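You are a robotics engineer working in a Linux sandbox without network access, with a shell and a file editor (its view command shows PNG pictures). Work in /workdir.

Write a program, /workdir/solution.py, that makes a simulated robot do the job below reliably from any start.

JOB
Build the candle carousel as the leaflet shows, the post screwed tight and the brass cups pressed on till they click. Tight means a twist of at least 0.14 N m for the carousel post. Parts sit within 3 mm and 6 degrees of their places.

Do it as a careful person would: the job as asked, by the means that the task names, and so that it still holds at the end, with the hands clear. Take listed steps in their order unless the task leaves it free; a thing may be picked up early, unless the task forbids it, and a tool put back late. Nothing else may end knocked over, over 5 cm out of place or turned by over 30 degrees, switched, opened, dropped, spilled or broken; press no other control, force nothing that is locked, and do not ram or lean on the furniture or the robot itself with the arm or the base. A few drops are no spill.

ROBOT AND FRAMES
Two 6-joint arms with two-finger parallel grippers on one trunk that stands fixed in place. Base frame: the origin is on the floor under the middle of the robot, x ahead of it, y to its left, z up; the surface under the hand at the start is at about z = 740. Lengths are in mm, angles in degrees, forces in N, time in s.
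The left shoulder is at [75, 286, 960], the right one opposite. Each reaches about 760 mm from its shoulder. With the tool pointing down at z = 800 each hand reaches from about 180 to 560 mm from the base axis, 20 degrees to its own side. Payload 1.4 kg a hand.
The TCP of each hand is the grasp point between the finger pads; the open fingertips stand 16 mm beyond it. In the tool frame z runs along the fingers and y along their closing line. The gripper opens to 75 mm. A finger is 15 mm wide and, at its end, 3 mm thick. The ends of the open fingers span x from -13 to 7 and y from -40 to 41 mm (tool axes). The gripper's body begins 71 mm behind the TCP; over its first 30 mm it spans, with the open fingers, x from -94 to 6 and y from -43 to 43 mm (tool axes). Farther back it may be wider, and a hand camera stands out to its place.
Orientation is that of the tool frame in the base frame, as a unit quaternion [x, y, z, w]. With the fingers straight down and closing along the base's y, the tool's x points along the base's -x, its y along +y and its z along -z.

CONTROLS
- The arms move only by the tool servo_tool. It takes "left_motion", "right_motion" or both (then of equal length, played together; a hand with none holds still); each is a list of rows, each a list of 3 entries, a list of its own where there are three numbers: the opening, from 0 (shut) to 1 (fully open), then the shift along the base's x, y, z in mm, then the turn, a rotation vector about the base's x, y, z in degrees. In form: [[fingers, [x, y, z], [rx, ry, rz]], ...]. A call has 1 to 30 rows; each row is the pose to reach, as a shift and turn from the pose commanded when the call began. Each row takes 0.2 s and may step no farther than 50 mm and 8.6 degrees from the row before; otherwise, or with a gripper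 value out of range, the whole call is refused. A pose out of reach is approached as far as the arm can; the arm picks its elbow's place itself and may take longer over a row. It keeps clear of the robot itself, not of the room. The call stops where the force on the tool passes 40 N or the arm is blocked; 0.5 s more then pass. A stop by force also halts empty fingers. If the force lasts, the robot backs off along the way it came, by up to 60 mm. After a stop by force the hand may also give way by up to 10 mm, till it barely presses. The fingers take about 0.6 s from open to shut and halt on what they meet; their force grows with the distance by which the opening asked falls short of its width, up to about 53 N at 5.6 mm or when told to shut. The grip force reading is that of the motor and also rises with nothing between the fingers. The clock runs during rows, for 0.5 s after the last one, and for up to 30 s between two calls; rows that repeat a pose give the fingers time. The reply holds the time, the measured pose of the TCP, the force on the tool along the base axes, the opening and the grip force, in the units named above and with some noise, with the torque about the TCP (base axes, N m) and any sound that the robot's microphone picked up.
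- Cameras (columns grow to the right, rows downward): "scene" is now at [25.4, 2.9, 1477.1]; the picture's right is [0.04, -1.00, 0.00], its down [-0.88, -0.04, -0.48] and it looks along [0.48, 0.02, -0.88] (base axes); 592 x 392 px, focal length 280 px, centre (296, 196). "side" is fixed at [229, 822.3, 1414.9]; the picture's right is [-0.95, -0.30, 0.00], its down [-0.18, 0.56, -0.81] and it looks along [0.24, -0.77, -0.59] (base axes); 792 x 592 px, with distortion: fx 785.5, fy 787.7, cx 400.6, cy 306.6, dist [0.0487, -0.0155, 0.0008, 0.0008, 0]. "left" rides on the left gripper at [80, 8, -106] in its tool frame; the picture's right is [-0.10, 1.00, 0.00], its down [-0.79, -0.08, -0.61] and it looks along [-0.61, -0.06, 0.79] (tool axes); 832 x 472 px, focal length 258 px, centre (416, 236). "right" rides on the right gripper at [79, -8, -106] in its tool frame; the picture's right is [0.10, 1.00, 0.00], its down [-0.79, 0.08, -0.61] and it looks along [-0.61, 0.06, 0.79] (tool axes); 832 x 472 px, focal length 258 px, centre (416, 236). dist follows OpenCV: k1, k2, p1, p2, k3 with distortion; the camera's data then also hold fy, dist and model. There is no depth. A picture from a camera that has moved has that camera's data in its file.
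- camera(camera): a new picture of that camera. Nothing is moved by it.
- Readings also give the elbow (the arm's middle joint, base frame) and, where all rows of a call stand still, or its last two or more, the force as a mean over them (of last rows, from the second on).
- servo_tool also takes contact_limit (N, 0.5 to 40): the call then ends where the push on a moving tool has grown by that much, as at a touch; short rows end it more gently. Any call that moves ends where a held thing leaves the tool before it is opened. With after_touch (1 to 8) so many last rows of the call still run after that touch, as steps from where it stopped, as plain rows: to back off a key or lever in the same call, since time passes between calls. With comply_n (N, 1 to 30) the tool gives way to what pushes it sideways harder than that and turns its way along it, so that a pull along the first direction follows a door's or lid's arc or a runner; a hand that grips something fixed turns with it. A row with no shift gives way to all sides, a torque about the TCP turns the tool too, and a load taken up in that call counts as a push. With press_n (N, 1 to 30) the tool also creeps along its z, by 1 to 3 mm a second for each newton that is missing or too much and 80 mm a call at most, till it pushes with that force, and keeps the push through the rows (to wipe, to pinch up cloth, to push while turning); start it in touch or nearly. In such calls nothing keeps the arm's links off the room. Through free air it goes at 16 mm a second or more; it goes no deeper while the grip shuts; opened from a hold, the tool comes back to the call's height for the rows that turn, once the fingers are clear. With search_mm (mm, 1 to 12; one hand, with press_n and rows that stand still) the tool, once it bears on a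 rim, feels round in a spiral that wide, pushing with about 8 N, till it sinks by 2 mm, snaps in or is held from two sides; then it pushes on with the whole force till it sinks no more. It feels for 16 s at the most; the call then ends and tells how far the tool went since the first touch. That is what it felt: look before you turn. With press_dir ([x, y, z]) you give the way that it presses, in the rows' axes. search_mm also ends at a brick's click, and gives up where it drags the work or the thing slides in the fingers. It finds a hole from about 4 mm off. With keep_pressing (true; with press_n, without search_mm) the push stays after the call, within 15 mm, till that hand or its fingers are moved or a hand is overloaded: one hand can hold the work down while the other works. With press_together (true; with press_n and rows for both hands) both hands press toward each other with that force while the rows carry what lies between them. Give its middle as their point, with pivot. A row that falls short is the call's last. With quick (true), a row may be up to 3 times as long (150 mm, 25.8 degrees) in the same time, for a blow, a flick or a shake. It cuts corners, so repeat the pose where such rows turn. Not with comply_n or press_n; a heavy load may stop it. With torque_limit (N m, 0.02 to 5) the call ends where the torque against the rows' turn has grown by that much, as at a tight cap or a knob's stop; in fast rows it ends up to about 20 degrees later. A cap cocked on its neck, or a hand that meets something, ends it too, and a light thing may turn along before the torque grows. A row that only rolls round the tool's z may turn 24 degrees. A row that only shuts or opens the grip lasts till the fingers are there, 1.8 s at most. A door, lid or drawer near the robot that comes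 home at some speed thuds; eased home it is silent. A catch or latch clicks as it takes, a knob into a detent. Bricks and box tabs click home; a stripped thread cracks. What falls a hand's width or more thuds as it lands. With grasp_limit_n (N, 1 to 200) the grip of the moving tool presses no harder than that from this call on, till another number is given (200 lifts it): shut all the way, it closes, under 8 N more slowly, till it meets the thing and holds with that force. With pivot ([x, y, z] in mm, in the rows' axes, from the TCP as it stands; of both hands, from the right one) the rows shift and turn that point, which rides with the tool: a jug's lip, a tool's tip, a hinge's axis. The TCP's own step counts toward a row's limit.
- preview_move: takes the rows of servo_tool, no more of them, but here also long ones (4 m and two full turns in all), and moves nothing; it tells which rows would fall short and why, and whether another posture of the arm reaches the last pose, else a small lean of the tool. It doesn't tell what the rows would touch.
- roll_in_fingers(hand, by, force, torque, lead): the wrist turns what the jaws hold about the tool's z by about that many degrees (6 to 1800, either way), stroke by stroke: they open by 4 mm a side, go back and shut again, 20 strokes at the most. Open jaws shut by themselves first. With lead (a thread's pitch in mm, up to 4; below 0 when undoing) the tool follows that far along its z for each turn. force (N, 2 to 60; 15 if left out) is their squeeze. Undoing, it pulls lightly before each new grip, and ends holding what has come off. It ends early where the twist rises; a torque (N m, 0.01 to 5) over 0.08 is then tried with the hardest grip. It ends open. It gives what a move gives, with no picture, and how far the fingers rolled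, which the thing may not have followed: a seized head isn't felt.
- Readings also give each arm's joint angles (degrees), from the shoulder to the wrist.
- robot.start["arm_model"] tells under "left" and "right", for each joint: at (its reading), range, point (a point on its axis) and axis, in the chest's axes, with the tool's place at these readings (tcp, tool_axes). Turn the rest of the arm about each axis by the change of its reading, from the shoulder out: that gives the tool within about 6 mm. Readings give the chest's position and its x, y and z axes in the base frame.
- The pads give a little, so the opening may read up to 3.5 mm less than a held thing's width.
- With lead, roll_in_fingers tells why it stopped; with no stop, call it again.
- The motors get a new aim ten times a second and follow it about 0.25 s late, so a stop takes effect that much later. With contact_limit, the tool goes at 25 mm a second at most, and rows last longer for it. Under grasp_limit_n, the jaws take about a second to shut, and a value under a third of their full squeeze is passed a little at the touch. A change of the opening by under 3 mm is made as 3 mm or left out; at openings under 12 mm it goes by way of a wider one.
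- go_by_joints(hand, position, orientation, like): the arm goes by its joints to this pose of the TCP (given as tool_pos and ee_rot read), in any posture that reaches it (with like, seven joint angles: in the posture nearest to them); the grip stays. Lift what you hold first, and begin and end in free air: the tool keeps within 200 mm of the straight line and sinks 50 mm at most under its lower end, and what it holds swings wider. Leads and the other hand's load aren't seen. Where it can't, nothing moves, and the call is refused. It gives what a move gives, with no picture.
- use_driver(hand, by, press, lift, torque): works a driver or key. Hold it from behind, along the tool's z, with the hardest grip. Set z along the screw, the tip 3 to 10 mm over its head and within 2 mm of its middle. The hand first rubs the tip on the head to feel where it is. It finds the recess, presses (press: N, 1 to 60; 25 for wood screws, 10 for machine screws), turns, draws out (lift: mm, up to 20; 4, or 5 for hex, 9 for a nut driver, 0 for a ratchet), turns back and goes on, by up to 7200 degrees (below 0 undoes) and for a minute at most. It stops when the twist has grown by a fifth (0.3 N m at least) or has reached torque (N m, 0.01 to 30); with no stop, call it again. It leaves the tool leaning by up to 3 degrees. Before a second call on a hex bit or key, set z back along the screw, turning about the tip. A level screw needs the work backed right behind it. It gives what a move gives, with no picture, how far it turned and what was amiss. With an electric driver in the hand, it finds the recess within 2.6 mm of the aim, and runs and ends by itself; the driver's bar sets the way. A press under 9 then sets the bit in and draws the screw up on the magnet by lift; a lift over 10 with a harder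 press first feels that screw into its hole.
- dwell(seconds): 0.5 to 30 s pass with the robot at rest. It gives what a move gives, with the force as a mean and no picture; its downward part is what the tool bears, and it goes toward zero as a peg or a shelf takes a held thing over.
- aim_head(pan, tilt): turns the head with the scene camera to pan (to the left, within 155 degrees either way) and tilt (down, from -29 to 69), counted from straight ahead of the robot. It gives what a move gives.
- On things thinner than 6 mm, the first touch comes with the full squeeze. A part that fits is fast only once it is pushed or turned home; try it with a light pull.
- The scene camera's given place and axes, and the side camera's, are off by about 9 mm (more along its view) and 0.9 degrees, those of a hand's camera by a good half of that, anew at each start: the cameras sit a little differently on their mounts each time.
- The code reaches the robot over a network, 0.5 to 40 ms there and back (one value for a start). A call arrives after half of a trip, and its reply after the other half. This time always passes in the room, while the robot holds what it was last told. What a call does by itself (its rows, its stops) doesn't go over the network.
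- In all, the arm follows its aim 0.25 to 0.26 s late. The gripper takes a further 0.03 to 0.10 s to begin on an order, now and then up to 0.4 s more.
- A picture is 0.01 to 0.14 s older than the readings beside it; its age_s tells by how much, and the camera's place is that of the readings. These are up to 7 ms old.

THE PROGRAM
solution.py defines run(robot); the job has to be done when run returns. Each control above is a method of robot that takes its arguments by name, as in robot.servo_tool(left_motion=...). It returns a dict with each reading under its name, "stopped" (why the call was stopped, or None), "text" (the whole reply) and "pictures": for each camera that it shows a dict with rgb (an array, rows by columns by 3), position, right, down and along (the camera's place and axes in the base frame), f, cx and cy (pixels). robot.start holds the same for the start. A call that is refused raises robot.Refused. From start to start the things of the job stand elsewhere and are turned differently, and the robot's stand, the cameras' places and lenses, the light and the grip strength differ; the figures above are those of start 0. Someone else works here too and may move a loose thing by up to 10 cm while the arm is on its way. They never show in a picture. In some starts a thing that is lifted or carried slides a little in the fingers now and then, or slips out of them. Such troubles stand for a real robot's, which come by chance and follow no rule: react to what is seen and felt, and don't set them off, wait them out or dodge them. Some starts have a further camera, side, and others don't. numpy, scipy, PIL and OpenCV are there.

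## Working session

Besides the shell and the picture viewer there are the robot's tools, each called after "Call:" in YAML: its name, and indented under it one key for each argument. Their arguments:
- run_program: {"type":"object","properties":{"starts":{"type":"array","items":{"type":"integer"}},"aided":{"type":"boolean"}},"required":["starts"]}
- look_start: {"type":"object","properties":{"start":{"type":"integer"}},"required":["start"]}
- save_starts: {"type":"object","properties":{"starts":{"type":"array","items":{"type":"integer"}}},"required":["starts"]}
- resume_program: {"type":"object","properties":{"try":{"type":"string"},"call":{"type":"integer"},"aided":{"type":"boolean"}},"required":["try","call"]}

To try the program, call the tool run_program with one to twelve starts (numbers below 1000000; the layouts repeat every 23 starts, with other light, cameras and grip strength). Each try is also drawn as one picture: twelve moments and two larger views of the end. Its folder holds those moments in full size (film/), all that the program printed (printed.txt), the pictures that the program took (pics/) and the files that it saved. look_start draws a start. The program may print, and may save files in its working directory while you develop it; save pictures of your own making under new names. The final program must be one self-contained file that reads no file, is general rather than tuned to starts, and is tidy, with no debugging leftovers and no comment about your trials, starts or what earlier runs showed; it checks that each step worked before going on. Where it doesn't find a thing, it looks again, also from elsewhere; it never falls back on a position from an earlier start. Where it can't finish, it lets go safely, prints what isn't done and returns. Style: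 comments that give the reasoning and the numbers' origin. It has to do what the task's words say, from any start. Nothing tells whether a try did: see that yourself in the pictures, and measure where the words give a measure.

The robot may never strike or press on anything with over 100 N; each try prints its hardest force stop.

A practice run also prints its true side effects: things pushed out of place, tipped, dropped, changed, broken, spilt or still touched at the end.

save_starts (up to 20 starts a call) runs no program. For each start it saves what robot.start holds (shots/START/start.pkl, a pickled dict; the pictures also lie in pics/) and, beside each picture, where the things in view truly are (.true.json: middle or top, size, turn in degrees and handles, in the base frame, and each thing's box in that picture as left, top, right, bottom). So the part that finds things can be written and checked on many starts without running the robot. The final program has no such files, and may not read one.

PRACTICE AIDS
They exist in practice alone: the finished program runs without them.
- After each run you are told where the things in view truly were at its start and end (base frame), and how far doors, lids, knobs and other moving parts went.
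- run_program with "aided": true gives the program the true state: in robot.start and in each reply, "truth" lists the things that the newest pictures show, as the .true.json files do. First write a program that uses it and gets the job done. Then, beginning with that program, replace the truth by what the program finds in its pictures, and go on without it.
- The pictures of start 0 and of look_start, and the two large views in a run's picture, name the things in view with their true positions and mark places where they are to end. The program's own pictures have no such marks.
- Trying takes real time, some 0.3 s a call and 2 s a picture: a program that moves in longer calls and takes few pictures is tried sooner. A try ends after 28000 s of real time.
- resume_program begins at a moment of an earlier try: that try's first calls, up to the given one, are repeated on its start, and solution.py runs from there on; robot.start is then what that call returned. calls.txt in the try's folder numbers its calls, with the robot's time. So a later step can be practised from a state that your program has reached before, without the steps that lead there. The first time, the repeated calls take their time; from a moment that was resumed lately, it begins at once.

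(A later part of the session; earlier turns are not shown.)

```bash
cd /workdir && cat src/i_bench.py src/j_handle.py
```

```text
# ---------------------------------------------------------------------------------------------
# Looking over the table and moving about it
# ---------------------------------------------------------------------------------------------

# TCP, yaw and pitch from which the left camera sees its half of the table and the middle, each
# place from several sides. The right arm mirrors them.
TABLE_VIEWS = [((260, 380, 965), 0, -8), ((260, 170, 965), 0, -8), ((290, 20, 945), -70, 0),
               ((470, 100, 940), -25, 10), ((500, 330, 940), 0, 10), ((430, 400, 940), -80, 0),
               ((380, 100, 940), 55, 0)]
PARKED = ((230, 430, 980), 25, 5)


def view_posture(arm, view):
    position, yaw, pitch = view
    pose = tool_pose(np.multiply(position, [1, arm.side, 1]), yaw * arm.side, pitch)
    return bent(inverse(arm.side, pose)[0])


def views_of(arm, point, count, height=935):
    """Postures, as unlike each other as can be, in which the camera sees a point well."""
    poses = []
    for yaw, pitch, roll, across, up in itertools.product(
            range(-120, 121, 20), (0, 15, 30), (-25, 0, 25), (-0.6, 0, 0.6), (0.25, 0.5)):
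        pose = tool_pose([0, 0, height], yaw, pitch, roll)
        eye = pose @ arm.mount
        ray = unit(eye[:3, :3] @ [across, -up, 1])
        pose[:2, 3] = point[:2] - (eye[:3, 3] + ray * (TABLE + 20 - eye[2, 3]) / ray[2])[:2]
        if ray[2] < -0.6 and 270 < pose[0, 3] < 560 and pose[1, 3] * arm.side > -150:
            poses.append(pose)
    postures, slack = inverse(arm.side, np.reshape(poses, (-1, 4, 4)))
    postures, weight = postures[slack > 8], np.array([1, 1, 1, 1, 1, 0.4])
    if len(postures) <= count:
        return list(postures)
    chosen = [np.abs((postures - postures.mean(0)) * weight).sum(1).argmax()]
    while len(chosen) < count:
        chosen.append(norm((postures[:, None] - postures[chosen]) * weight).min(1).argmax())
    return sorted(postures[chosen], key=lambda posture: -posture[5])


def cover(shot, shape, poses):
    """For each pose, how well a shape covers its colour in a picture, from -1 to 1."""
    def share(points):
        uv = shot.project(ride(poses, points))
        seen = sample(shot.hidden, uv) == 0
        return (shot.colour(shape.colour, uv) * seen).sum(1) / (seen.sum(1) + 1)

    return share(shape.core) - share(shape.halo)


def best_overlap(shot, shape, poses):
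    return poses[cover(shot, shape, poses).argmax()]


def hang(arm, part):
    """How far the fingers, or the part in them, reach below the TCP."""
    lowest = apply(arm.pose @ part.held, part.shape.corners)[:, 2].min() if part else np.inf
    return max(16, arm.pose[2, 3] - lowest)


ROTOR = ("hub", "vane")


class Bench:
    """The two arms, and what is known of the table."""

    def __init__(self, robot):
        self.arms = [Arm(robot, name) for name in ("left", "right")]
        self.base = shift([0, 0, TABLE])
        self.clutter, self.bare = np.zeros((0, 3)), None
        self.parts = []
        self.fallen = set()  # the kinds of which a part may have fallen
        self.busy = list(self.arms)  # those that are not parked

    def built(self, name=None):
        return [p for p in self.parts if p.seat and name in (None, p.kind.name)]

    def loose(self, name):
        return [p for p in self.parts if not p.seat and p.kind.name == name]

    def held(self):
        return [arm.load for arm in self.arms if arm.load]

    def free_seats(self, name):
        bearer, homes = FITS[name][:2]
        taken = [(part.seat.bearer, part.seat.number) for part in self.built(name)]
        return [Seat(self, name, b, k) for b in (self.built(bearer) if bearer else [None])
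                for k in range(len(homes)) if (b, k) not in taken]

    def ways(self, name):
        return list(itertools.product(self.arms, GRASPS[name]))

    def room(self, *without, rotor=False):
        without += tuple(self.held())
        return Room(self.clutter, self.base, [p for p in self.parts if p not in without], rotor)

    def on(self, bearer):
        return bearer.pose if bearer else self.base

    def set_base(self, pose):
        self.base = pose
        for part in sorted(self.built(), key=lambda part: list(KINDS).index(part.kind.name)):
            part.pose = self.on(part.seat.bearer) @ part.home

    def park(self, arm):
        if arm in self.busy:
            self.go(arm, view_posture(arm, PARKED), over=170)
            self.busy.remove(arm)
            arm.rest(always=True)

    def go(self, arm, posture, over=95):
        load = arm.load and apply(arm.load.held, arm.load.shape.skin[:150])
        stopped = arm.follow(route(arm, posture, self.room(), load, over))
        if stopped:
            raise Trouble(f"the {arm.name} arm was stopped on its way: {stopped}")
        arm.rest()

    def travel(self, arm, posture, over=95):
        """Only one arm at a time is over the table, so they never meet."""
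        for other in self.arms:
            if other is not arm:
                self.park(other)
        if arm not in self.busy:
            self.busy.append(arm)
        self.go(arm, posture, over)

    def pictures(self, arm, postures):
        shots = []
        for posture in postures:
            lowest = TABLE + (229 if self.built("hub") else 170) + hang(arm, arm.load)
            self.travel(arm, raised(arm, posture, lowest)[-1], over=170)
            shots.append(arm.look())
            if arm.load:
                shots[-1].hidden[shots[-1].mask(arm.load.shape, arm.pose @ arm.load.held, 12) > 0] = 1
        return shots

    def overview(self, arm, round_):
        """One hand's pictures of the table, each round from somewhat different places."""
        aside = np.array([*polar(min(15 * round_, 45), 137 * round_), 0])
        return self.pictures(arm, [view_posture(arm, (position + aside, yaw, pitch))
                                   for position, yaw, pitch in TABLE_VIEWS])

    def first_look(self, round_):
        """Calibrates both arms and surveys the table."""
        shots = []
        for arm in self.arms:
            arm.errors, arm.mounts = Arm.TYPICAL, []
            own = self.overview(arm, round_)
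            find_mount(arm, own)
            shots += [arm.place(shot) for shot in own]
            shots += self.pictures(arm, views_of(arm, spot_base(shots)[:3, 3], 5 + round_ % 3))
        self.base = calibrate(self.arms, shots)
        self.survey(shots, round_)

    def overviews(self, round_):
        return [shot for arm in sorted(self.arms, key=lambda arm: arm not in self.busy)
                for shot in self.overview(arm, round_)]

    def look_again(self, round_):
        shots = self.overviews(round_)
        self.find_base(shots)
        self.survey(shots, round_)

    def survey(self, shots, round_):
        """Takes stock; if a part is missing, once more with pictures from elsewhere added."""
        self.take_stock(shots)
        if len(self.parts) < sum(kind.count for kind in KINDS.values()):
            self.take_stock(shots + self.overviews(round_ + 4))

    def group(self, bearer=None):
        """The base, or a part on it, with all that it bears; the rotor turns by itself.

        Of a vane only the bar counts, since the play of its slot moves the blade by millimetres.
        """
        others = [(VANE.sunk(13, 27) if part.shape is VANE else part.showing,
                   inv(self.on(bearer)) @ part.pose) for part in self.built()
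                  if (part.seat.bearer is bearer if bearer else part.kind.name not in ROTOR)]
        if bearer:
            return Group(SLOTTED_HUB if bearer.shape is HUB else bearer.shape, others)
        taken = [cup.seat.number for cup in self.built("cup")]
        return Group(BASE, others + [(PIN, shift([*pin, 20])) for k, pin in enumerate(PINS)
                                     if k not in taken])

    def find_base(self, shots):
        """Finds the base with all that is built on it, wherever it has been put."""
        spot = spot_base(shots)
        middle = spot[:3, 3] + 20 * Z
        shots = sorted((s for s in shots if s.sees(s.project([middle]))[0]),
                       key=lambda s: norm(s.eye[:3, 3] - middle))[:5]
        group = self.group()
        spot = Fit(shots, RIM, spot, [20, 20, 0.5, 0.1, 0.1, 0.1], (16, 11, 7, 5, 3)).pose
        turns = np.arange(-180, 180, 2)
        poses = np.array([spot @ turn((heading(self.base[:, 0]) + a) * Z) for a in turns])
        # Of turns that look alike, the least is taken.
        merit = sum(cover(shot, shape, poses @ at) for shot in shots for shape, at in group.others)
        fit = Fit(shots, group, poses[(merit - np.abs(turns) / 180 * len(shots) / 2).argmax()],
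                  [5, 5, 0.5, 0.1, 0.1, 4])
        if fit.share < 0.35:
            raise Trouble("the base is not in sight")
        self.set_base(fit.pose)
        for hub in self.built("hub"):
            group = self.group(hub)
            poses = np.array([hub.pose @ turn(a * Z) for a in turns])
            merit = sum(cover(shot, shape, poses @ at) for shot in shots for shape, at in group.others)
            start = poses[(merit - np.abs(turns) / 180 * len(shots) / 2).argmax()]
            start = start if group.others else best_turn(shots, SLOTTED_HUB, start, 60)
            pose = Fit(shots, group, start, [1, 1, 1, 1, 1, 4]).pose
            hub.home = inv(hub.seat.bearer.pose) @ pose
            self.set_base(self.base)

    def take_stock(self, shots):
        """Finds all loose parts and everything that is in the way."""
        survey = Survey(shots)
        for part in self.built():
            # Empty seats score under -0.3; a part in the rotor's shade may score as low as -0.1.
            bearer, least = part.seat.bearer, 0 if part.kind.name in ROTOR else -0.45
            if bearer and not bearer.seat or survey.presence(part.shape, part.pose) < least:
                print(f"a {part.kind.name} has left its seat")
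                part.seat = None
                self.fallen.add(part.kind.name)
        old, self.parts = self.parts, self.built() + self.held()
        for name, kind in KINDS.items():
            missing = kind.count - sum(part.kind is kind for part in self.parts)
            found = survey.find(kind, self.base, [part.pose for part in self.built(name)],
                                [seat.pose for seat in self.free_seats(name)],
                                name in self.fallen) if missing else []
            for pose in found[:missing]:
                self.parts.append(Part(kind, pose))
                for other in old:
                    if other.kind is kind and overlap(kind, pose, other.pose):
                        self.parts[-1].failures = other.failures
        self.clutter, self.bare = map_clutter(shots, [(BASE, self.base)] + [
            (p.shape, p.pose) for p in self.parts if p not in self.held()])


# ---------------------------------------------------------------------------------------------
# Taking and putting
# ---------------------------------------------------------------------------------------------

def spun_like(kind, pose, other):
    """A round part's pose, turned about its own axis to match another."""
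    return pose @ turn(heading((inv(pose) @ other)[:, 0]) * Z) if kind.round else pose


class Hands(Bench):
    def hover(self, arm, tool, wanted):
        """The posture that far out from a tool pose, or as far as the arm has reach and room."""
        tools = np.array([lifted(tool, d) for d in np.arange(0, wanted + 1, 5.0)])
        postures, slack = arm.solve(tools)
        free = self.room().around(tools, hand_balls(arm.opening))
        good = (slack > 1) & (free > min(free[0], 8) - 3)
        return postures[max(np.argmin(np.r_[good, False]) - 1, 0)]

    def in_front(self, shot, part):
        """Where other parts hide a part in a picture."""
        def depths(other):
            return apply(inv(shot.eye) @ other.pose, other.shape.corners)[:, 2]

        return sum((shot.mask(other.shape, other.pose, 3) for other in self.parts
                    if depths(other).max() > 20 and depths(other).mean() < depths(part).mean() - 15),
                   np.zeros_like(shot.hidden))

    def sight(self, shot, part, wide):
        """Updates a loose part's pose from a close picture; a `wide` search also finds it if it
        has been nudged or has tipped over."""
        kind, covered = part.kind, [self.in_front(shot, part)]

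        def fit_from(start, spread, reaches):
            lean = 0.3 if kind.round and abs(start[2, 2]) > 0.98 else 4
            return Fit([shot], part.showing, start, [spread, spread, 1.5, lean, lean, spread + 1],
                       reaches, covered=covered)

        fit = fit_from(part.pose, 3, (6, 4, 3, 2))
        if fit.count < 25:
            return  # it is hidden from here, so what was seen before has to do
        if fit.share < (0.9 if wide else 0.6):
            about = apply(part.pose, part.shape.middle)
            tipped = [kind.resting(up, heading(part.pose[:, 0]), about[:2])
                      for up, _ in kind.rests[:min(kind.usual, 2)]
                      if wide and angle_between(up, part.pose[2, :3]) > 20]
            nudges = np.array([twist([x, y, 0, 0, 0, yaw], about) for x in range(-15, 16, 3)
                               for y in range(-15, 16, 3) for yaw in range(-16, 17, 4)])
            for pose, margin in zip([part.pose, *tipped], (0, 0.1, 0.1)):
                other = fit_from(best_overlap(shot, part.shape, nudges @ pose), 6, (8, 5, 3, 2, 2))
                fit = other if other.share > fit.share + margin else fit
        if fit.share < 0.45:
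            self.fallen |= {kind.name} if kind.round else set()
            raise Trouble(f"a {kind.name} is not where it was")
        part.pose = right_way_round(kind, [shot], fit.pose)

    def take(self, leg):
        """Picks a part up; returns False if it lies so differently that a new plan is needed."""
        arm, part, grasp = leg.arm, leg.part, leg.grasp
        before, tool = part.pose, inv(part.pose) @ leg.take

        def as_planned(wide):
            self.sight(arm.look(), part, wide)
            part.pose = spun_like(part.kind, part.pose, before)
            change = norm(gap(part.pose @ tool, leg.take).reshape(2, 3))
            return (change < (15 if wide else 25)).all() and arm.solve(part.pose @ tool)[1] > -2

        def check_free(goal, within):
            if norm(gap(goal, arm.pose)[:3]) > within:
                raise Trouble(f"something keeps the fingers from a {part.kind.name}")

        arm.opening = grasp.opening
        self.travel(arm, bent(self.hover(arm, leg.take, 75)))
        if not as_planned(True):
            return False
        arm.follow([self.hover(arm, part.pose @ tool, 60)])
        arm.move(lifted(part.pose @ tool, 14), contact_limit=20)
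        if not as_planned(False):
            self.back_out(arm)
            return False
        arm.settle(lifted(part.pose @ tool, 14), (1.5, 1.5, 4))
        check_free(lifted(part.pose @ tool, 14), 9)
        if not arm.lean(gap(part.pose @ tool, arm.pose)[:3], rows=5, contact_limit=20):
            arm.settle(part.pose @ tool, (1.2, 1.2, 1.5))
        check_free(part.pose @ tool, 6)
        # The pads centre the part and square it; only what lies along them stays as it was.
        offset = gap(inv(arm.pose) @ part.pose, inv(tool), apply(tool, PAD))
        part.held = twist(offset * [1, 0, 1, 0, 1, 0], PAD) @ grasp.squaring @ inv(tool)
        part.gripped = part.hung = part.held
        arm.grip(0, 15 if grasp.loose else 30)
        if abs(arm.width - grasp.width) > 4 + 2 * grasp.loose or arm.width < 1:
            raise Trouble(f"the fingers closed to {arm.width:.1f} mm on a {part.kind.name}")
        arm.load, arm.load_width, part.choice = part, arm.width, leg.choice
        arm.move(shift(30 * Z) @ arm.pose)
        return True

    def feel_held(self, shot, part, sunk=-1, loose=False):
        """Updates how the part lies in the fingers, in which it may have slid.

        One picture hardly tells how far away it is. So each fit starts anew from how it was
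        gripped, and errors along the line of sight don't add up. Once its foot is out of sight,
        the fit starts from how it hung before that.
        """
        prior, shape = shot.tool @ (part.hung if sunk > 0 else part.gripped), part.shape.sunk(sunk)
        fit = Fit([shot], shape, prior, [0.8, 0.5, 0.8, 0.7, 2, 0.7], (5, 3, 2, 2),
                  shot.tool @ part.held, shot.tool)
        if fit.share < 0.7:
            slips = [twist([x, 0, z, 0, pitch, 0], PAD) for x in range(-6, 7, 2)
                     for z in range(-4, 11, 2) for pitch in range(-24, 25, 4)]
            if loose:
                slips += [turn([roll, pitch, yaw], PAD) for roll in range(-30, 31, 6)
                          for pitch in range(-24, 25, 4) for yaw in range(-16, 17, 4)]
            slid = best_overlap(shot, shape, shot.tool @ np.array(slips) @ part.held)
            spread = [3, 2, 4, 12, 8, 8] if loose else [3, 0.5, 4, 1, 6, 1]
            other = max((Fit([shot], shape, prior, spread, start=start, axes=shot.tool)
                         for start in (slid, fit.pose)), key=lambda fit: fit.share)
            if other.share > fit.share + 0.12:
                fit, part.gripped = other, inv(shot.tool) @ other.pose
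        part.held = inv(shot.tool) @ fit.pose
        if sunk <= 0:
            part.hung = part.held

    def find_seat(self, shot, bearer, wide):
        """Updates the base and the part that bears a seat."""
        load = shot.arm.load
        held = (shot.mask(load.shape, shot.tool @ load.held, 1) if load
                else np.zeros(shot.hidden.shape, np.uint8))
        rotor = sum(shot.mask(p.shape, p.pose, 2) for p in self.built("hub") + self.built("vane"))
        fit = Fit([shot], self.group(), self.base, [2, 2, 2, 0.3, 0.3, 1], (4, 3, 2),
                  covered=[held + rotor])
        if wide or fit.share < 0.62:
            fit = max(fit, Fit([shot], self.group(), self.base, [5, 5, 3, 0.5, 0.5, 3],
                               (16, 11, 7, 4, 3, 2), covered=[held + rotor]),
                      key=lambda fit: fit.share)
        if fit.share < 0.4:
            raise Trouble("the base is not where it was")
        self.set_base(fit.pose)
        if bearer:
            # The hub spins on its spindle, and rocks on it by about 3 degrees.
            spins = bearer.shape is HUB
            spread = [2, 2, 1.5, 2, 2, 5] if spins else [0.7, 0.7, 0.5, 0.5, 0.5, 0.1]
            prior = spun_like(bearer.kind, bearer.seat.pose, bearer.pose)
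            fits = [Fit([shot], self.group(bearer), start, spread, (5, 3, 2), covered=[held])
                    for start in [prior] + spins * [best_turn([shot], SLOTTED_HUB, prior, 60)]]
            fit = max(fits, key=lambda fit: fit.share)
            if fit.share < 0.35:
                raise Trouble(f"the {bearer.kind.name} is not where it was")
            bearer.home = inv(self.on(bearer.seat.bearer)) @ fit.pose
            self.set_base(self.base)

    def target(self, leg, height):
        """The tool pose in which the held part is that far above its goal."""
        part = leg.part
        goal = leg.seat.pose if leg.seat else leg.goal
        return shift(height * Z) @ spun_like(part.kind, goal, leg.put @ part.held) @ inv(part.held)

    def miss(self, leg):
        """How far the held part is from its home."""
        return (leg.arm.pose @ leg.part.held - leg.seat.pose)[:3, 3]

    def observe(self, leg, wide=False):
        """A new picture of part and seat; returns how far the part is from its home."""
        shot = leg.arm.look()
        sunk = leg.seat.hides - (shot.tool @ leg.part.held - leg.seat.pose)[2, 3]
        self.feel_held(shot, leg.part, sunk + 1 if sunk > 2 and leg.seat.hides > 0 else -1)
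        self.find_seat(shot, leg.seat.bearer, wide)
        return self.miss(leg)

    def let_go(self, leg):
        arm = leg.arm
        arm.grip(min(leg.grasp.width + 10, 75))
        self.back_out(arm)

    def back_out(self, arm, distance=40):
        arm.move(arm.tool(self.hover(arm, arm.pose, distance)), 0.3)
        arm.rest()

    def set_down(self, leg):
        arm, part = leg.arm, leg.part
        self.travel(arm, self.hover(arm, self.target(leg, 0), 35))
        self.feel_held(arm.look(), part)
        arm.move(self.target(leg, 10))
        lead = arm.lead
        arm.lean(gap(self.target(leg, -7), arm.pose)[2] * Z, rows=6)
        arm.relax(lead)
        part.pose = shift((arm.pose @ part.held - leg.goal)[:3, 3] * [1, 1, 0]) @ leg.rest
        self.let_go(leg)

    def slide_in(self, leg, miss, aside):
        """Lowers the part onto its seat and nudges it till it is in; returns whether it is.

        Friction makes a move miss by about a mm, which is more than the chamfers forgive. So
        the part may land on the rim, and is then slid towards the hole, barely pushing. The hub
        would spin away under a sliding vane, so that is lifted and put down anew instead.
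        """
        arm, seat = leg.arm, leg.seat
        lag = gap(arm.aim, arm.reading)[:3]
        deepest_lag = lag[2] - 7
        way, down = np.r_[aside - miss[:2], 0], (miss[2] - seat.depth + 2.5) * Z
        arm.lean(way - down / 3, way - down)
        pushed_at = np.inf
        for step in range(8):
            miss = self.miss(leg)
            if step % 3 == 2 or miss[2] < seat.inside or seat.spins:
                miss = self.observe(leg)
            if miss[2] < seat.inside:
                return True
            if miss[2] > seat.depth + 1:  # still in the air, held up by the joints' friction
                lag[2] = np.clip(gap(arm.aim, arm.reading)[2], deepest_lag, lag[2])
            push = gap(arm.aim, arm.reading)[:3] - lag
            way = np.r_[aside - miss[:2] + polar(0.8 * (step > 2), 137 * step), 0]
            if miss[2] < min(seat.depth - 3.2, pushed_at - 0.7):
                pushed_at = miss[2]
                arm.lean(-5 * Z - push * [0.5, 0.5, 1])
                continue
            pushed_at = np.inf
            if miss[2] > seat.depth + 1 and lag[2] > deepest_lag and norm(way) < 1.5:
                arm.lean(0.6 * way - 3 * Z)
            elif seat.spins:
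                arm.lean(12 * Z + 0.6 * way, 0.6 * way - np.clip(2.5 + push[2], -2, 3) * Z)
            else:
                # It takes a lead of 1.5 mm to break the friction of the joints and the rim.
                ahead = max(push @ unit(way), 0) * (step > 0) + norm(way) / 2 + 1.5
                arm.lean(min(ahead, 8) * unit(way) - 2 * Z - push)
        return self.miss(leg)[2] < seat.inside and self.observe(leg)[2] < seat.inside

    def insert(self, leg):
        """Brings the held part home in its seat, and stops pushing.

        What the pictures leave open lies along the line of sight. If the part comes to rest on
        the rim, the height that it seems to have there tells by how much they are off.
        """
        arm, seat = leg.arm, leg.seat
        self.travel(arm, bent(self.hover(arm, self.target(leg, 0), seat.depth + 35)))
        self.observe(leg, True)
        farther = seat.bias
        for spread in np.copysign(1.3, seat.bias) * np.array([0, 0, 1, -1, 2, -2]):
            arm.move(self.target(leg, seat.depth + 8), 0.3)
            miss = self.observe(leg)
            lead, snaps = arm.lead, arm.snaps
            sight = (seat.pose - arm.pose @ arm.mount)[:3, 3]
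            sight /= norm(sight[:2])
            aside = (farther + spread) * sight[:2]
            home = self.slide_in(leg, miss, aside) and self.press(leg, lead, snaps)
            above = self.miss(leg)[2] - seat.depth
            arm.relax(lead)
            # A cup may snap on as late as this, and lifting it then would lift the base.
            if home or leg.part.shape is CUP and arm.snaps > snaps:
                return
            if 0.7 < above < 3.5:
                farther = max(above / sight[2], -3)
            arm.lean((seat.depth + 20 - self.miss(leg)[2]) * Z, rows=5)
            self.observe(leg, True)
        raise Trouble(f"a {leg.part.kind.name} does not go into its seat")

    def press(self, leg, lead, snaps):
        """Pushes a part home; a cup straight down, harder and harder till it snaps."""
        arm = leg.arm
        if leg.part.kind.name != "cup":
            for _ in range(3):
                left = self.miss(leg)[2]
                if left < 2 or arm.lean(-min(left + 1, 6) * Z):
                    break
            return self.miss(leg)[2] < 3.5
        arm.grip(0)
        floating, foot = arm.posture + lead, (arm.pose @ leg.part.held)[:3, 3]
        for newtons in range(12, 45, 4):
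            stopped = arm.follow([floating + arm.spring(-newtons * Z, foot, arm.posture)], 0.3)
            if stopped == "out of reach" and arm.snaps == snaps:
                stopped = arm.lean(-6 * Z)
            if stopped or arm.snaps > snaps:
                break
        return arm.snaps > snaps
```

```bash
cd /workdir && cat src/k_job.py src/g_world.py
```

```text
# ---------------------------------------------------------------------------------------------
# The job
# ---------------------------------------------------------------------------------------------

PATIENCE = 36  # steps without a further part built in; a step that goes wrong counts thrice


class Builder(Hands):
    def __init__(self, robot):
        super().__init__(robot)
        self.refused = robot.Refused
        self.tight = self.shifted = False
        self.last = None  # the part that was carried last

    def hemmed_in(self, vane):
        """Whether the finished rotor would be in the way of lifting a loose vane."""
        apart = norm(apply(vane.pose, VANE.corners)[:, :2] - self.base[:2, 3]).min()
        room = self.room(vane, rotor=True)
        return apart < 124 or apart < 260 and stances(
            self.ways("vane"), vane.kind, [vane.pose], room)[0].min() > 2.5

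    def plan(self, name):
        """The cheapest next carry; parts are only set down on the way if that is much easier."""
        seats = self.free_seats(name) if name == self.due() else []
        parts = self.held() or self.loose(name)
        if not parts:
            raise Trouble(f"no loose {name} is in sight")
        groups = [parts]
        if name == "vane" and not self.built("vane") and len(parts) > 1:
            groups.insert(0, [vane for vane in parts if self.hemmed_in(vane)])
        for group in filter(None, groups):
            direct = group is parts or len(group) == 1
            leg = min((Leg(self, part, seats, False, direct) for part in group),
                      key=lambda leg: leg.cost)
            # The nearest parts go first, which makes room for setting down the others.
            for part in sorted(group, key=lambda part: part.failures.sum() * 100
                               + part.pose[0, 3] * (part is not self.last)):
                if leg.cost > 4.5:
                    leg = min(leg, Leg(self, part, seats, True, direct), key=lambda leg: leg.cost)
                if leg.cost < 16:
                    break
            if np.isfinite(leg.cost):
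                return leg
        return self.make_room(parts)

    def make_room(self, parts):
        """For parts that find no way to a seat: a carry that takes one of them to a better place,
        or else takes away its nearest loose neighbour."""
        def apart(other):
            return min(norm(other.pose[:2, 3] - part.pose[:2, 3]) for part in parts)

        for other in sorted((p for p in self.parts if not p.seat and p is not self.last), key=apart):
            if apart(other) < 160 and not self.held():
                leg = Leg(self, other, [], True)
                if np.isfinite(leg.cost):
                    return leg
        raise Trouble(f"no hand can bring a {parts[0].kind.name} to its seat")

    def rotor_turn(self):
        """By how much to turn the rotor so that a free slot is easy to reach; 0 if one is."""
        hub, room = self.built("hub")[0], self.room(*self.built("vane"))
        ways = [(arm, grasp) for arm, grasp in self.ways("vane") if grasp.awkward < 5]
        angles = np.arange(-180, 180, 10)
        poses = [hub.pose @ turn(a * Z) @ seat.home for a in angles for seat in self.free_seats("vane")]
        costs = stances(ways, KINDS["vane"], poses, room)[0]
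        costs = (costs + [grasp.awkward for _, grasp in ways]).reshape(len(angles), -1)
        # The rotor doesn't stop exactly, so the angles next to the chosen one have to do as well.
        safe = np.minimum(ndimage.maximum_filter1d(costs, 3, axis=0, mode="wrap"), costs + 4).min(1)
        best = (safe + np.abs(angles) / 60).argmin()
        return angles[best] * (costs[angles == 0].min() > safe[best] + Leg.EFFORT)

    def turn_rotor(self, angle):
        """Turns the rotor as far that way as a hand can, with a vane between its open fingers."""
        hub, room = self.built("hub")[0], self.room(*self.built("vane"))
        # The fingers go 5 mm, or 10 degrees, before they touch the bar.
        turns = np.array([turn(np.sign(angle) * a * Z) for a in range(0, abs(angle) + 11, 5)])
        options = []
        for arm, vane, grasp in itertools.product(self.arms, self.built("vane"), GRASPS["vane"][:12]):
            costs = stance_costs(arm, hub.pose @ turns @ vane.seat.home @ grasp.pose, grasp, room)
            count = np.argmax(np.r_[costs, np.inf] > 1.5)
            options.append((count - grasp.cost - grasp.awkward / 8, count, arm, vane, grasp))
        _, count, arm, vane, grasp = max(options, key=lambda option: option[0])
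        if count < 4:
            return False
        arm.opening = grasp.opening
        self.travel(arm, self.hover(arm, vane.pose @ grasp.pose, 50))
        for height in (18, 2):
            self.find_seat(arm.look(), hub, True)
            arm.move(shift(height * Z) @ vane.pose @ grasp.pose, 0.3)
        tools = shift(2 * Z) @ hub.pose @ turns[:count] @ vane.seat.home @ grasp.pose
        arm.follow(arm.solve(tools)[0], 0.3)
        hub.home = hub.home @ turns[count - 3]
        self.set_base(self.base)
        self.back_out(arm)
        self.find_seat(arm.look(), hub, True)
        return True

    def base_place(self, middle):
        """A free place from which the base's seats are neither too near nor too far.

        Setting it down misses by up to 8 mm, and the base has to stay within 50 mm of its place.
        """
        wanted = np.clip(np.clip(middle[0], 330, 430) - middle[0], -33, 33)
        things = np.vstack([self.clutter] + [apply(part.pose, part.shape.skin)
                                             for part in self.parts if not part.seat])
        places = middle + box(wanted * np.array([1, 0.75, 0.5]), (0, -12, 12), (0,))
        return next((place for place in places
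                     if abs(wanted) > 25 and norm((things - place)[:, :2]).min() > 110), middle)

    def shift_base(self, arm, way):
        """With open fingers round the post: lifts the base a little and sets it down aside."""
        lead, start = arm.lead, arm.pose
        arm.grip(0, 40)
        arm.lean(18 * Z, rows=5)  # its weight of 4 N and the joints' friction take half of this
        goal = shift(way + (arm.pose - start)[2, 3] * Z) @ start
        arm.move(goal, 0.15)
        arm.settle(goal, (2, 2, 6))
        arm.follow([arm.solve(shift(way - 5 * Z) @ start)[0] + lead], 0.15)
        arm.relax(lead)
        arm.grip(45)
        self.set_base(shift((arm.pose - start)[:3, 3] * [1, 1, 0]) @ self.base)
        self.find_seat(arm.look(), None, True)

    def screw(self, post):
        """Turns the post home, stroke by stroke."""
        spins = np.array([turn(a * Z) for a in range(180, -181, -4)])
        room, options = self.room(post), []
        for arm, grasp in itertools.product(self.arms, GRASPS["post"][2:8]):
            tools = shift(post.pose[:3, 3]) @ spins @ grasp.pose
            postures, slack = arm.solve(tools)
            good = ((slack > 5) & (arm.solve(lifted(tools, 35))[1] > 0)
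                    & (room.clearance(arm, postures, 45) > 10))
            runs, count = ndimage.label(good)
            options += [((runs == k).sum() - 10 * grasp.cost + postures[runs == k, 2].min() / 10,
                         arm, tools[runs == k]) for k in range(1, count + 1)]
        if not options:
            raise Trouble("no hand can turn the post")
        _, arm, tools = max(options, key=lambda option: option[0])
        first, place = post.pose[:3, 3].copy(), self.base_place(self.base[:3, 3])

        def arc(sink=0.0, back=0.0):
            """A stroke round the post; `back` of what the base has drifted is undone on the way."""
            drift = post.pose[:3, 3] - first
            return arm.solve(np.array([shift(drift * [1 - b, 1 - b, 1] - sink * Z) @ tool for b, tool
                                       in zip(np.linspace(0, back, len(tools)), tools)]))[0]

        def thread_left():
            shot = arm.look()
            self.find_seat(shot, None, True)
            fit = Fit([shot], POST, post.pose, [0.5, 0.5, 3, 0.5, 0.5, 1], (5, 3, 2))
            post.home = shift((inv(self.base) @ fit.pose)[2, 3] * Z)
            self.set_base(self.base)
            return post.home[2, 3] - 20

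        arm.opening = 45
        self.travel(arm, self.hover(arm, tools[0], 60))
        thread_left()
        arm.move(arm.tool(arc()[0]))
        left = thread_left()
        for _ in range(30):
            arm.settle(arm.tool(arc()[0]), (1, 1, 3))
            lead = arm.lead
            arm.grip(0, 40)
            # Pushing down keeps the base from sliding or turning along.
            stroke = arc(1, 0.5)
            stroke += arm.spring(-12 * Z, post.pose[:3, 3], stroke)
            arm.follow(stroke[:1], 0.3)
            stopped = arm.follow(stroke, 1.0 if left > 1.3 else 0.6, torque_limit=0.25)
            arm.relax(lead)
            arm.grip(45)
            arm.follow(arc()[:np.abs(arc() - arm.posture).sum(1).argmin() + 1][::-1])
            left = thread_left()
            if stopped and "torque" in stopped and left < 0.8:
                post.home = post.seat.home = shift(20 * Z)
                self.set_base(self.base)
                way = (place - self.base[:3, 3]) * [1, 1, 0]
                self.tight = self.shifted or norm(way) < 15
                if not self.tight:  # one more stroke follows, to be sure that it has stayed tight
                    self.shifted = True
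                    arm.follow(arc()[:len(tools) // 2])
                    self.shift_base(arm, way)
                arm.opening = 75
                return self.back_out(arm, 60)
        raise Trouble("the post does not get tight")

    def carry(self, leg):
        arm, part = leg.arm, leg.part
        self.last = part
        part.failures[leg.choice] += 3  # stays only if this carry goes wrong
        fallen = self.fallen.copy()
        if not arm.load and not self.take(leg):
            part.failures[leg.choice] -= 2
            return
        self.fallen.add(part.kind.name)
        if leg.grasp.loose:  # the part may have turned in the fingers, which calls for a new plan
            self.feel_held(arm.look(), part, loose=True)
            leg = self.plan(part.kind.name)
        if not leg.seat:
            self.set_down(leg)
        elif not self.install(leg):
            return
        part.failures[leg.choice] -= 3
        self.fallen = fallen

    def install(self, leg):
        arm, part = leg.arm, leg.part
        self.insert(leg)
        part.seat, part.home = leg.seat, leg.seat.home
        if part.kind.name == "vane":
            part.home = part.home @ DROOP
        if part.kind.name == "hub":
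            part.home = inv(leg.seat.bearer.pose) @ spun_like(part.kind, leg.seat.pose,
                                                              arm.pose @ part.held)
        self.set_base(self.base)
        self.let_go(leg)
        return self.check(arm.look(), part)

    def check(self, shot, part):
        """Whether a part that has been let go sits at its home; if not, it counts as loose."""
        self.find_seat(shot, part.seat.bearer, False)
        fit = Fit([shot], part.showing, part.pose, [0.5, 0.5, 4, 2, 2, 2], (6, 4, 3, 2))
        off = gap(fit.pose, part.pose)
        if fit.share > 0.35 and off[2] < 2.8 and norm(off[3:5]) < 7:
            return True
        part.seat, part.pose = None, fit.pose
        if fit.share < 0.6:
            raise Trouble(f"a {part.kind.name} is not in its seat")
        return False

    def retreat(self):
        """Stops pushing, frees fingers that hold no part, and rises out of whatever is near."""
        for arm in self.busy if self.parts else []:
            arm.relax(0)
            if not arm.load and arm.opening == 0:
                arm.grip(min(arm.width + 12, 75))
            self.back_out(arm, 30)

    def due(self):
        """The kind of part whose turn it is; None if all are built in."""
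        return next((name for name, kind in KINDS.items() if len(self.built(name)) < kind.count),
                    None)

    def step(self):
        if self.held():
            return self.carry(self.plan(self.held()[0].kind.name))
        if self.built("post") and not self.tight:
            return self.screw(self.built("post")[0])
        if self.due() == "vane" and self.built("vane"):
            angle = self.rotor_turn()
            if angle and self.turn_rotor(angle):
                return None
        return self.carry(self.plan(self.due()))

    def build(self):
        """Works till a last look confirms that all is built, or till it gets no further."""
        troubles, most, idle, sure = 0, 0, 0, False
        while idle < PATIENCE:
            try:
                if not sure:
                    self.retreat()
                    if self.bare is None:
                        self.first_look(troubles)
                    else:
                        self.look_again(troubles)
                    if not self.due():
                        return
                self.step()
                sure = bool(self.due())
            except (Trouble, self.refused) as trouble:
                print("Trouble:", trouble)
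                troubles, idle, sure = troubles + 1, idle + 2, False
            most, idle = (len(self.built()), 0) if len(self.built()) > most else (most, idle + 1)

    def stand_back(self):
        """Sets down what is still held, and takes both hands away."""
        for arm in sorted(self.arms, key=lambda arm: not arm.load):
            try:
                if arm.load:
                    self.retreat()
                    self.set_down(Leg(self, arm.load, [], True))
                self.park(arm)
            except (Trouble, self.refused) as trouble:
                print("Trouble:", trouble)


def run(robot):
    builder = Builder(robot)
    try:
        builder.build()
    finally:
        builder.stand_back()
    lacking = [f"{kind.count - len(builder.built(name))} x {name}" for name, kind in KINDS.items()
               if len(builder.built(name)) < kind.count] + ["tightening the post"] * (not builder.tight)
    print("Not done: " + ", ".join(lacking) if lacking else "The carousel is built.")


# ---------------------------------------------------------------------------------------------
# What stands on the table, and how much room it leaves
# ---------------------------------------------------------------------------------------------

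def map_clutter(shots, known):
    """Points on everything that is neither table nor part, and the cells of bare table.

    A cube is empty if pictures show bare table behind it, and nothing floats. Pixels that show
    known parts say nothing either way.
    """
    sums = np.zeros((len(LEVELS), *GRID, 4), np.float32)
    for shot in shots:
        seen = (1 - shot.hidden) * (sum(shot.mask(shape, pose, 4) for shape, pose in known) == 0)
        wood = np.maximum(shot.colour("brown"), shot.colour("beech"))
        layers = np.dstack([seen, shot.colour("table") * seen, wood * seen,
                            shot.colour("metal") * seen]).astype(np.float32)
        for k, level in enumerate(LEVELS):
            sums[k] += shot.flat(layers, TABLE + level, CORNER, GRID, CELL)
    seen, table, wood, metal = np.moveaxis(sums, -1, 0)
    solid = table < 0.3 + 0.1 * seen
    top = np.zeros(GRID, np.uint8)
    bare = ndimage.binary_opening(~solid[0], np.ones((5, 5)))
    cv2.fillConvexPoly(top, cv2.convexHull(np.argwhere(bare)[:, ::-1].astype(np.int32)), 1)
    top = ndimage.binary_erosion(top, iterations=3, border_value=1)
    solid[0] = ndimage.binary_opening(solid[0] & top & (seen[0] > 0.9), np.ones((2, 2)))
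    cells = np.argwhere(solid[0])
    feet = np.c_[CORNER + CELL * cells, np.full(len(cells), TABLE + 3)]
    apart = np.full(GRID, np.inf)  # from the nearest known part
    apart[tuple(cells.T)] = np.min([shape.distance(apply(inv(pose), feet))
                                    for shape, pose in known], axis=0)
    solid[0] &= apart >= 3
    heights = np.cumprod(solid, axis=0).sum(0) * CELL + CELL * solid[0]
    blobs, count = ndimage.label(solid[0])
    for blob in (blobs == k + 1 for k in range(count)):
        if blob.sum() < 40 and metal[0][blob].sum() > 0.5 * seen[0][blob].sum():
            heights[blob] = 92  # the tab of a wick, which is too thin to be carved
        elif blob.sum() < 40 and apart[blob].min() < 18:
            heights[blob] = 0  # a part's shadow
        elif blob.sum() < 1000 and wood[0][blob].sum() > 0.5 * seen[0][blob].sum():
            heights[blob] = np.minimum(heights[blob], 21)  # the racks are 20 mm high
        elif blob.sum() > 1000:
            # A leaflet hides the table behind it. It leans back by 25 to 30 degrees.
            slope = 2.2 * CELL * np.cumsum(blob, axis=0)
            heights[blob] = np.where(heights > LEVELS[-1] + CELL, np.minimum(slope, 230),
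                                     np.minimum(heights, slope + 20))[blob]
    columns = heights[..., None] > np.arange(0, 240, CELL)
    shell = np.argwhere(columns & ~ndimage.binary_erosion(columns, border_value=1))
    return shell * CELL + [*CORNER, TABLE], top & ~solid[0]


def ball_grid(xs, ys, zs, radius):
    return np.c_[box(xs, ys, zs), np.full(len(xs) * len(ys) * len(zs), float(radius))]


def finger_balls(width):
    """Balls (x, y, z, radius) that fill the fingers, in the tool frame."""
    rows = [(14.4, 5, -2.6, 3, 1.6), (10, 4, -7, 3, 2.2), (4, 3.5, -12, 3, 2.8),
            (-3, 3, -16, 3, 3.4), (-12, 2.5, -21, 4, 4.4), (-24, 0, -24, 3, 7), (-40, -3, -33, 3, 10)]
    return np.vstack([ball_grid(np.linspace(near, far, count), [s * (width / 2 + r)], [z], r)
                      for z, near, far, count, r in rows for s in (-1, 1)])


def hand_balls(width):
    """The same for the rest of the hand: sliders, body, motor, wrist and camera."""
    slider = width / 2 + 17
    return np.vstack([
        ball_grid([-58, -40, -22, -3], [-slider, -slider / 3, slider / 3, slider], [-64], 11),
        ball_grid(np.linspace(-81, -7, 5), np.linspace(-36, 36, 5), [-86], 16),
        [[-44, 0, -118, 34], [-74, 0, -108, 24], [*WRIST, 48]],
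        [[88, 0, -114, 24], [50, 0, -122, 24], [12, 0, -122, 24]]])


# The corners of the gripper's body, which are lowest when the hand leans back. In such postures
# they meet the table up to 12 mm sooner than the calibration tells.
KEEL = ball_grid([-94], [-43, 43], [-71], 10)
# Balls on the forearm and on the link after it, whose motor stands out by 100 mm.
FOREARM = ball_grid([65, 125, 185, 245], [0], [58], 48)
KNUCKLE = np.r_[ball_grid([35], [0], [10], 48), ball_grid([60, 86], [-12, 12], [48, 78], 29)]


# For each kind: what bears it, its homes there, the height above its home at which it meets
# the rim, the height below which it is surely in, and how much farther from the camera it seems
# to be in the fingers than it is. The post's home is where its thread takes.
FITS = {"post": (None, [shift(25.5 * Z)], 8.5, 2, 0),
        "tree": (None, [shift([*hole, 15]) for hole in HOLES], 7, 3, 0),
        "cup": (None, [shift([*pin, 20]) for pin in PINS], 6.3, 3.6, -1.1),
        "candle": ("cup", [shift(12 * Z)], 12.4, 7, 1.2),
        "hub": ("post", [shift(125.5 * Z)], 19.5, 12, 0.7),
        "vane": ("hub", [slot @ shift([19.5, 0, 31]) for slot in SLOTS], 13, 7.5, -0.9)}
DROOP = turn(2.8 * Y)  # a vane that is let go hangs in the play of its slot


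class Seat:
    """A place for a part: `home` is its pose on the part that bears it, or else on the base."""

    def __init__(self, bench, name, bearer, number):
        self.bench, self.bearer, self.number = bench, bearer, number
        _, homes, self.depth, self.inside, self.bias = FITS[name]
        self.home, self.spins = homes[number], name == "vane"
        self.hides = {"tree": 5, "candle": 12.4, "vane": 13}.get(name, -1)

    @property
    def pose(self):
        return self.bench.on(self.bearer) @ self.home


class Part:
    """A thing on the table. Once it is built in, it has a `seat`, and `home` is its pose on
    what bears it. `held` is its pose in the tool frame while it is carried."""

    def __init__(self, kind, pose):
        self.kind, self.shape, self.pose = kind, kind.shape, pose
        self.seat = self.home = self.held = self.gripped = self.hung = self.choice = None
        self.failures = np.zeros(2 * len(GRASPS[kind.name]))  # by arm and grasp

    @property
    def showing(self):
        """Its shape without what is hidden in its seat or rack."""
        return self.shape.sunk(self.seat.hides) if self.seat else self.kind.showing(self.pose)


def from_platform(points):
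    beyond = np.abs(points - [0, 0, PLATFORM[1] - 30]) - [PLATFORM[0], 430, 30]
    return norm(np.maximum(beyond, 0))


class Room:
    """Tells how far an arm keeps from everything, as things stand now."""

    AMPLE = 18.0  # more clearance than this isn't worth telling apart

    def __init__(self, clutter, base, parts, rotor=False):
        """With `rotor`, all the space under the finished rotor counts as taken."""
        self.base = base[:3, 3]
        self.drum = (116, 197) if rotor else (100, 20)  # radius and height
        self.tree = cKDTree(np.vstack([clutter, [self.base]]
                                      + [apply(part.pose, part.shape.skin) for part in parts]),
                            balanced_tree=False)

    def from_things(self, points, reach):
        """Distances from everything but the table itself."""
        base = np.stack([norm(points[..., :2] - self.base[:2]), points[..., 2] - TABLE],
                        axis=-1) - self.drum
        return np.minimum.reduce([self.tree.query(points, distance_upper_bound=reach)[0],
                                  from_platform(points), norm(np.maximum(base, 0))])

    def around(self, poses, balls, rise=0.0):
        """For each pose, the clearance of balls that ride on it, after lifting them by `rise`."""
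        points = ride(poses, balls)
        points[..., 2] += rise
        room = np.minimum(points[..., 2] - TABLE - balls[:, 3], self.AMPLE).min(-1)
        for radius in np.unique(balls[:, 3]):
            room = np.minimum(room, self.from_things(points[..., balls[:, 3] == radius, :],
                                                     radius + self.AMPLE).min(-1) - radius)
        return room

    def clearance(self, arm, postures, width, load=None, tips_rise=0.0):
        """For each posture. `load` is points on a held part, in the tool frame."""
        links, balls = arm.links(postures), finger_balls(width)
        tools = links[..., 6, :, :]
        rooms = [self.around(tools, balls, tips_rise * ramp(balls[:, 2], -20, 0)),
                 self.around(tools, hand_balls(width)),
                 self.around(links[..., 2, :, :], FOREARM),
                 self.around(links[..., 3, :, :], KNUCKLE),
                 (ride(tools, KEEL)[..., 2] - KEEL[:, 3]).min(-1) - TABLE]
        if load is not None:
            rooms.append(self.around(tools, np.c_[load, np.full(len(load), 2.0)]))
        return np.min(rooms, axis=0)
```

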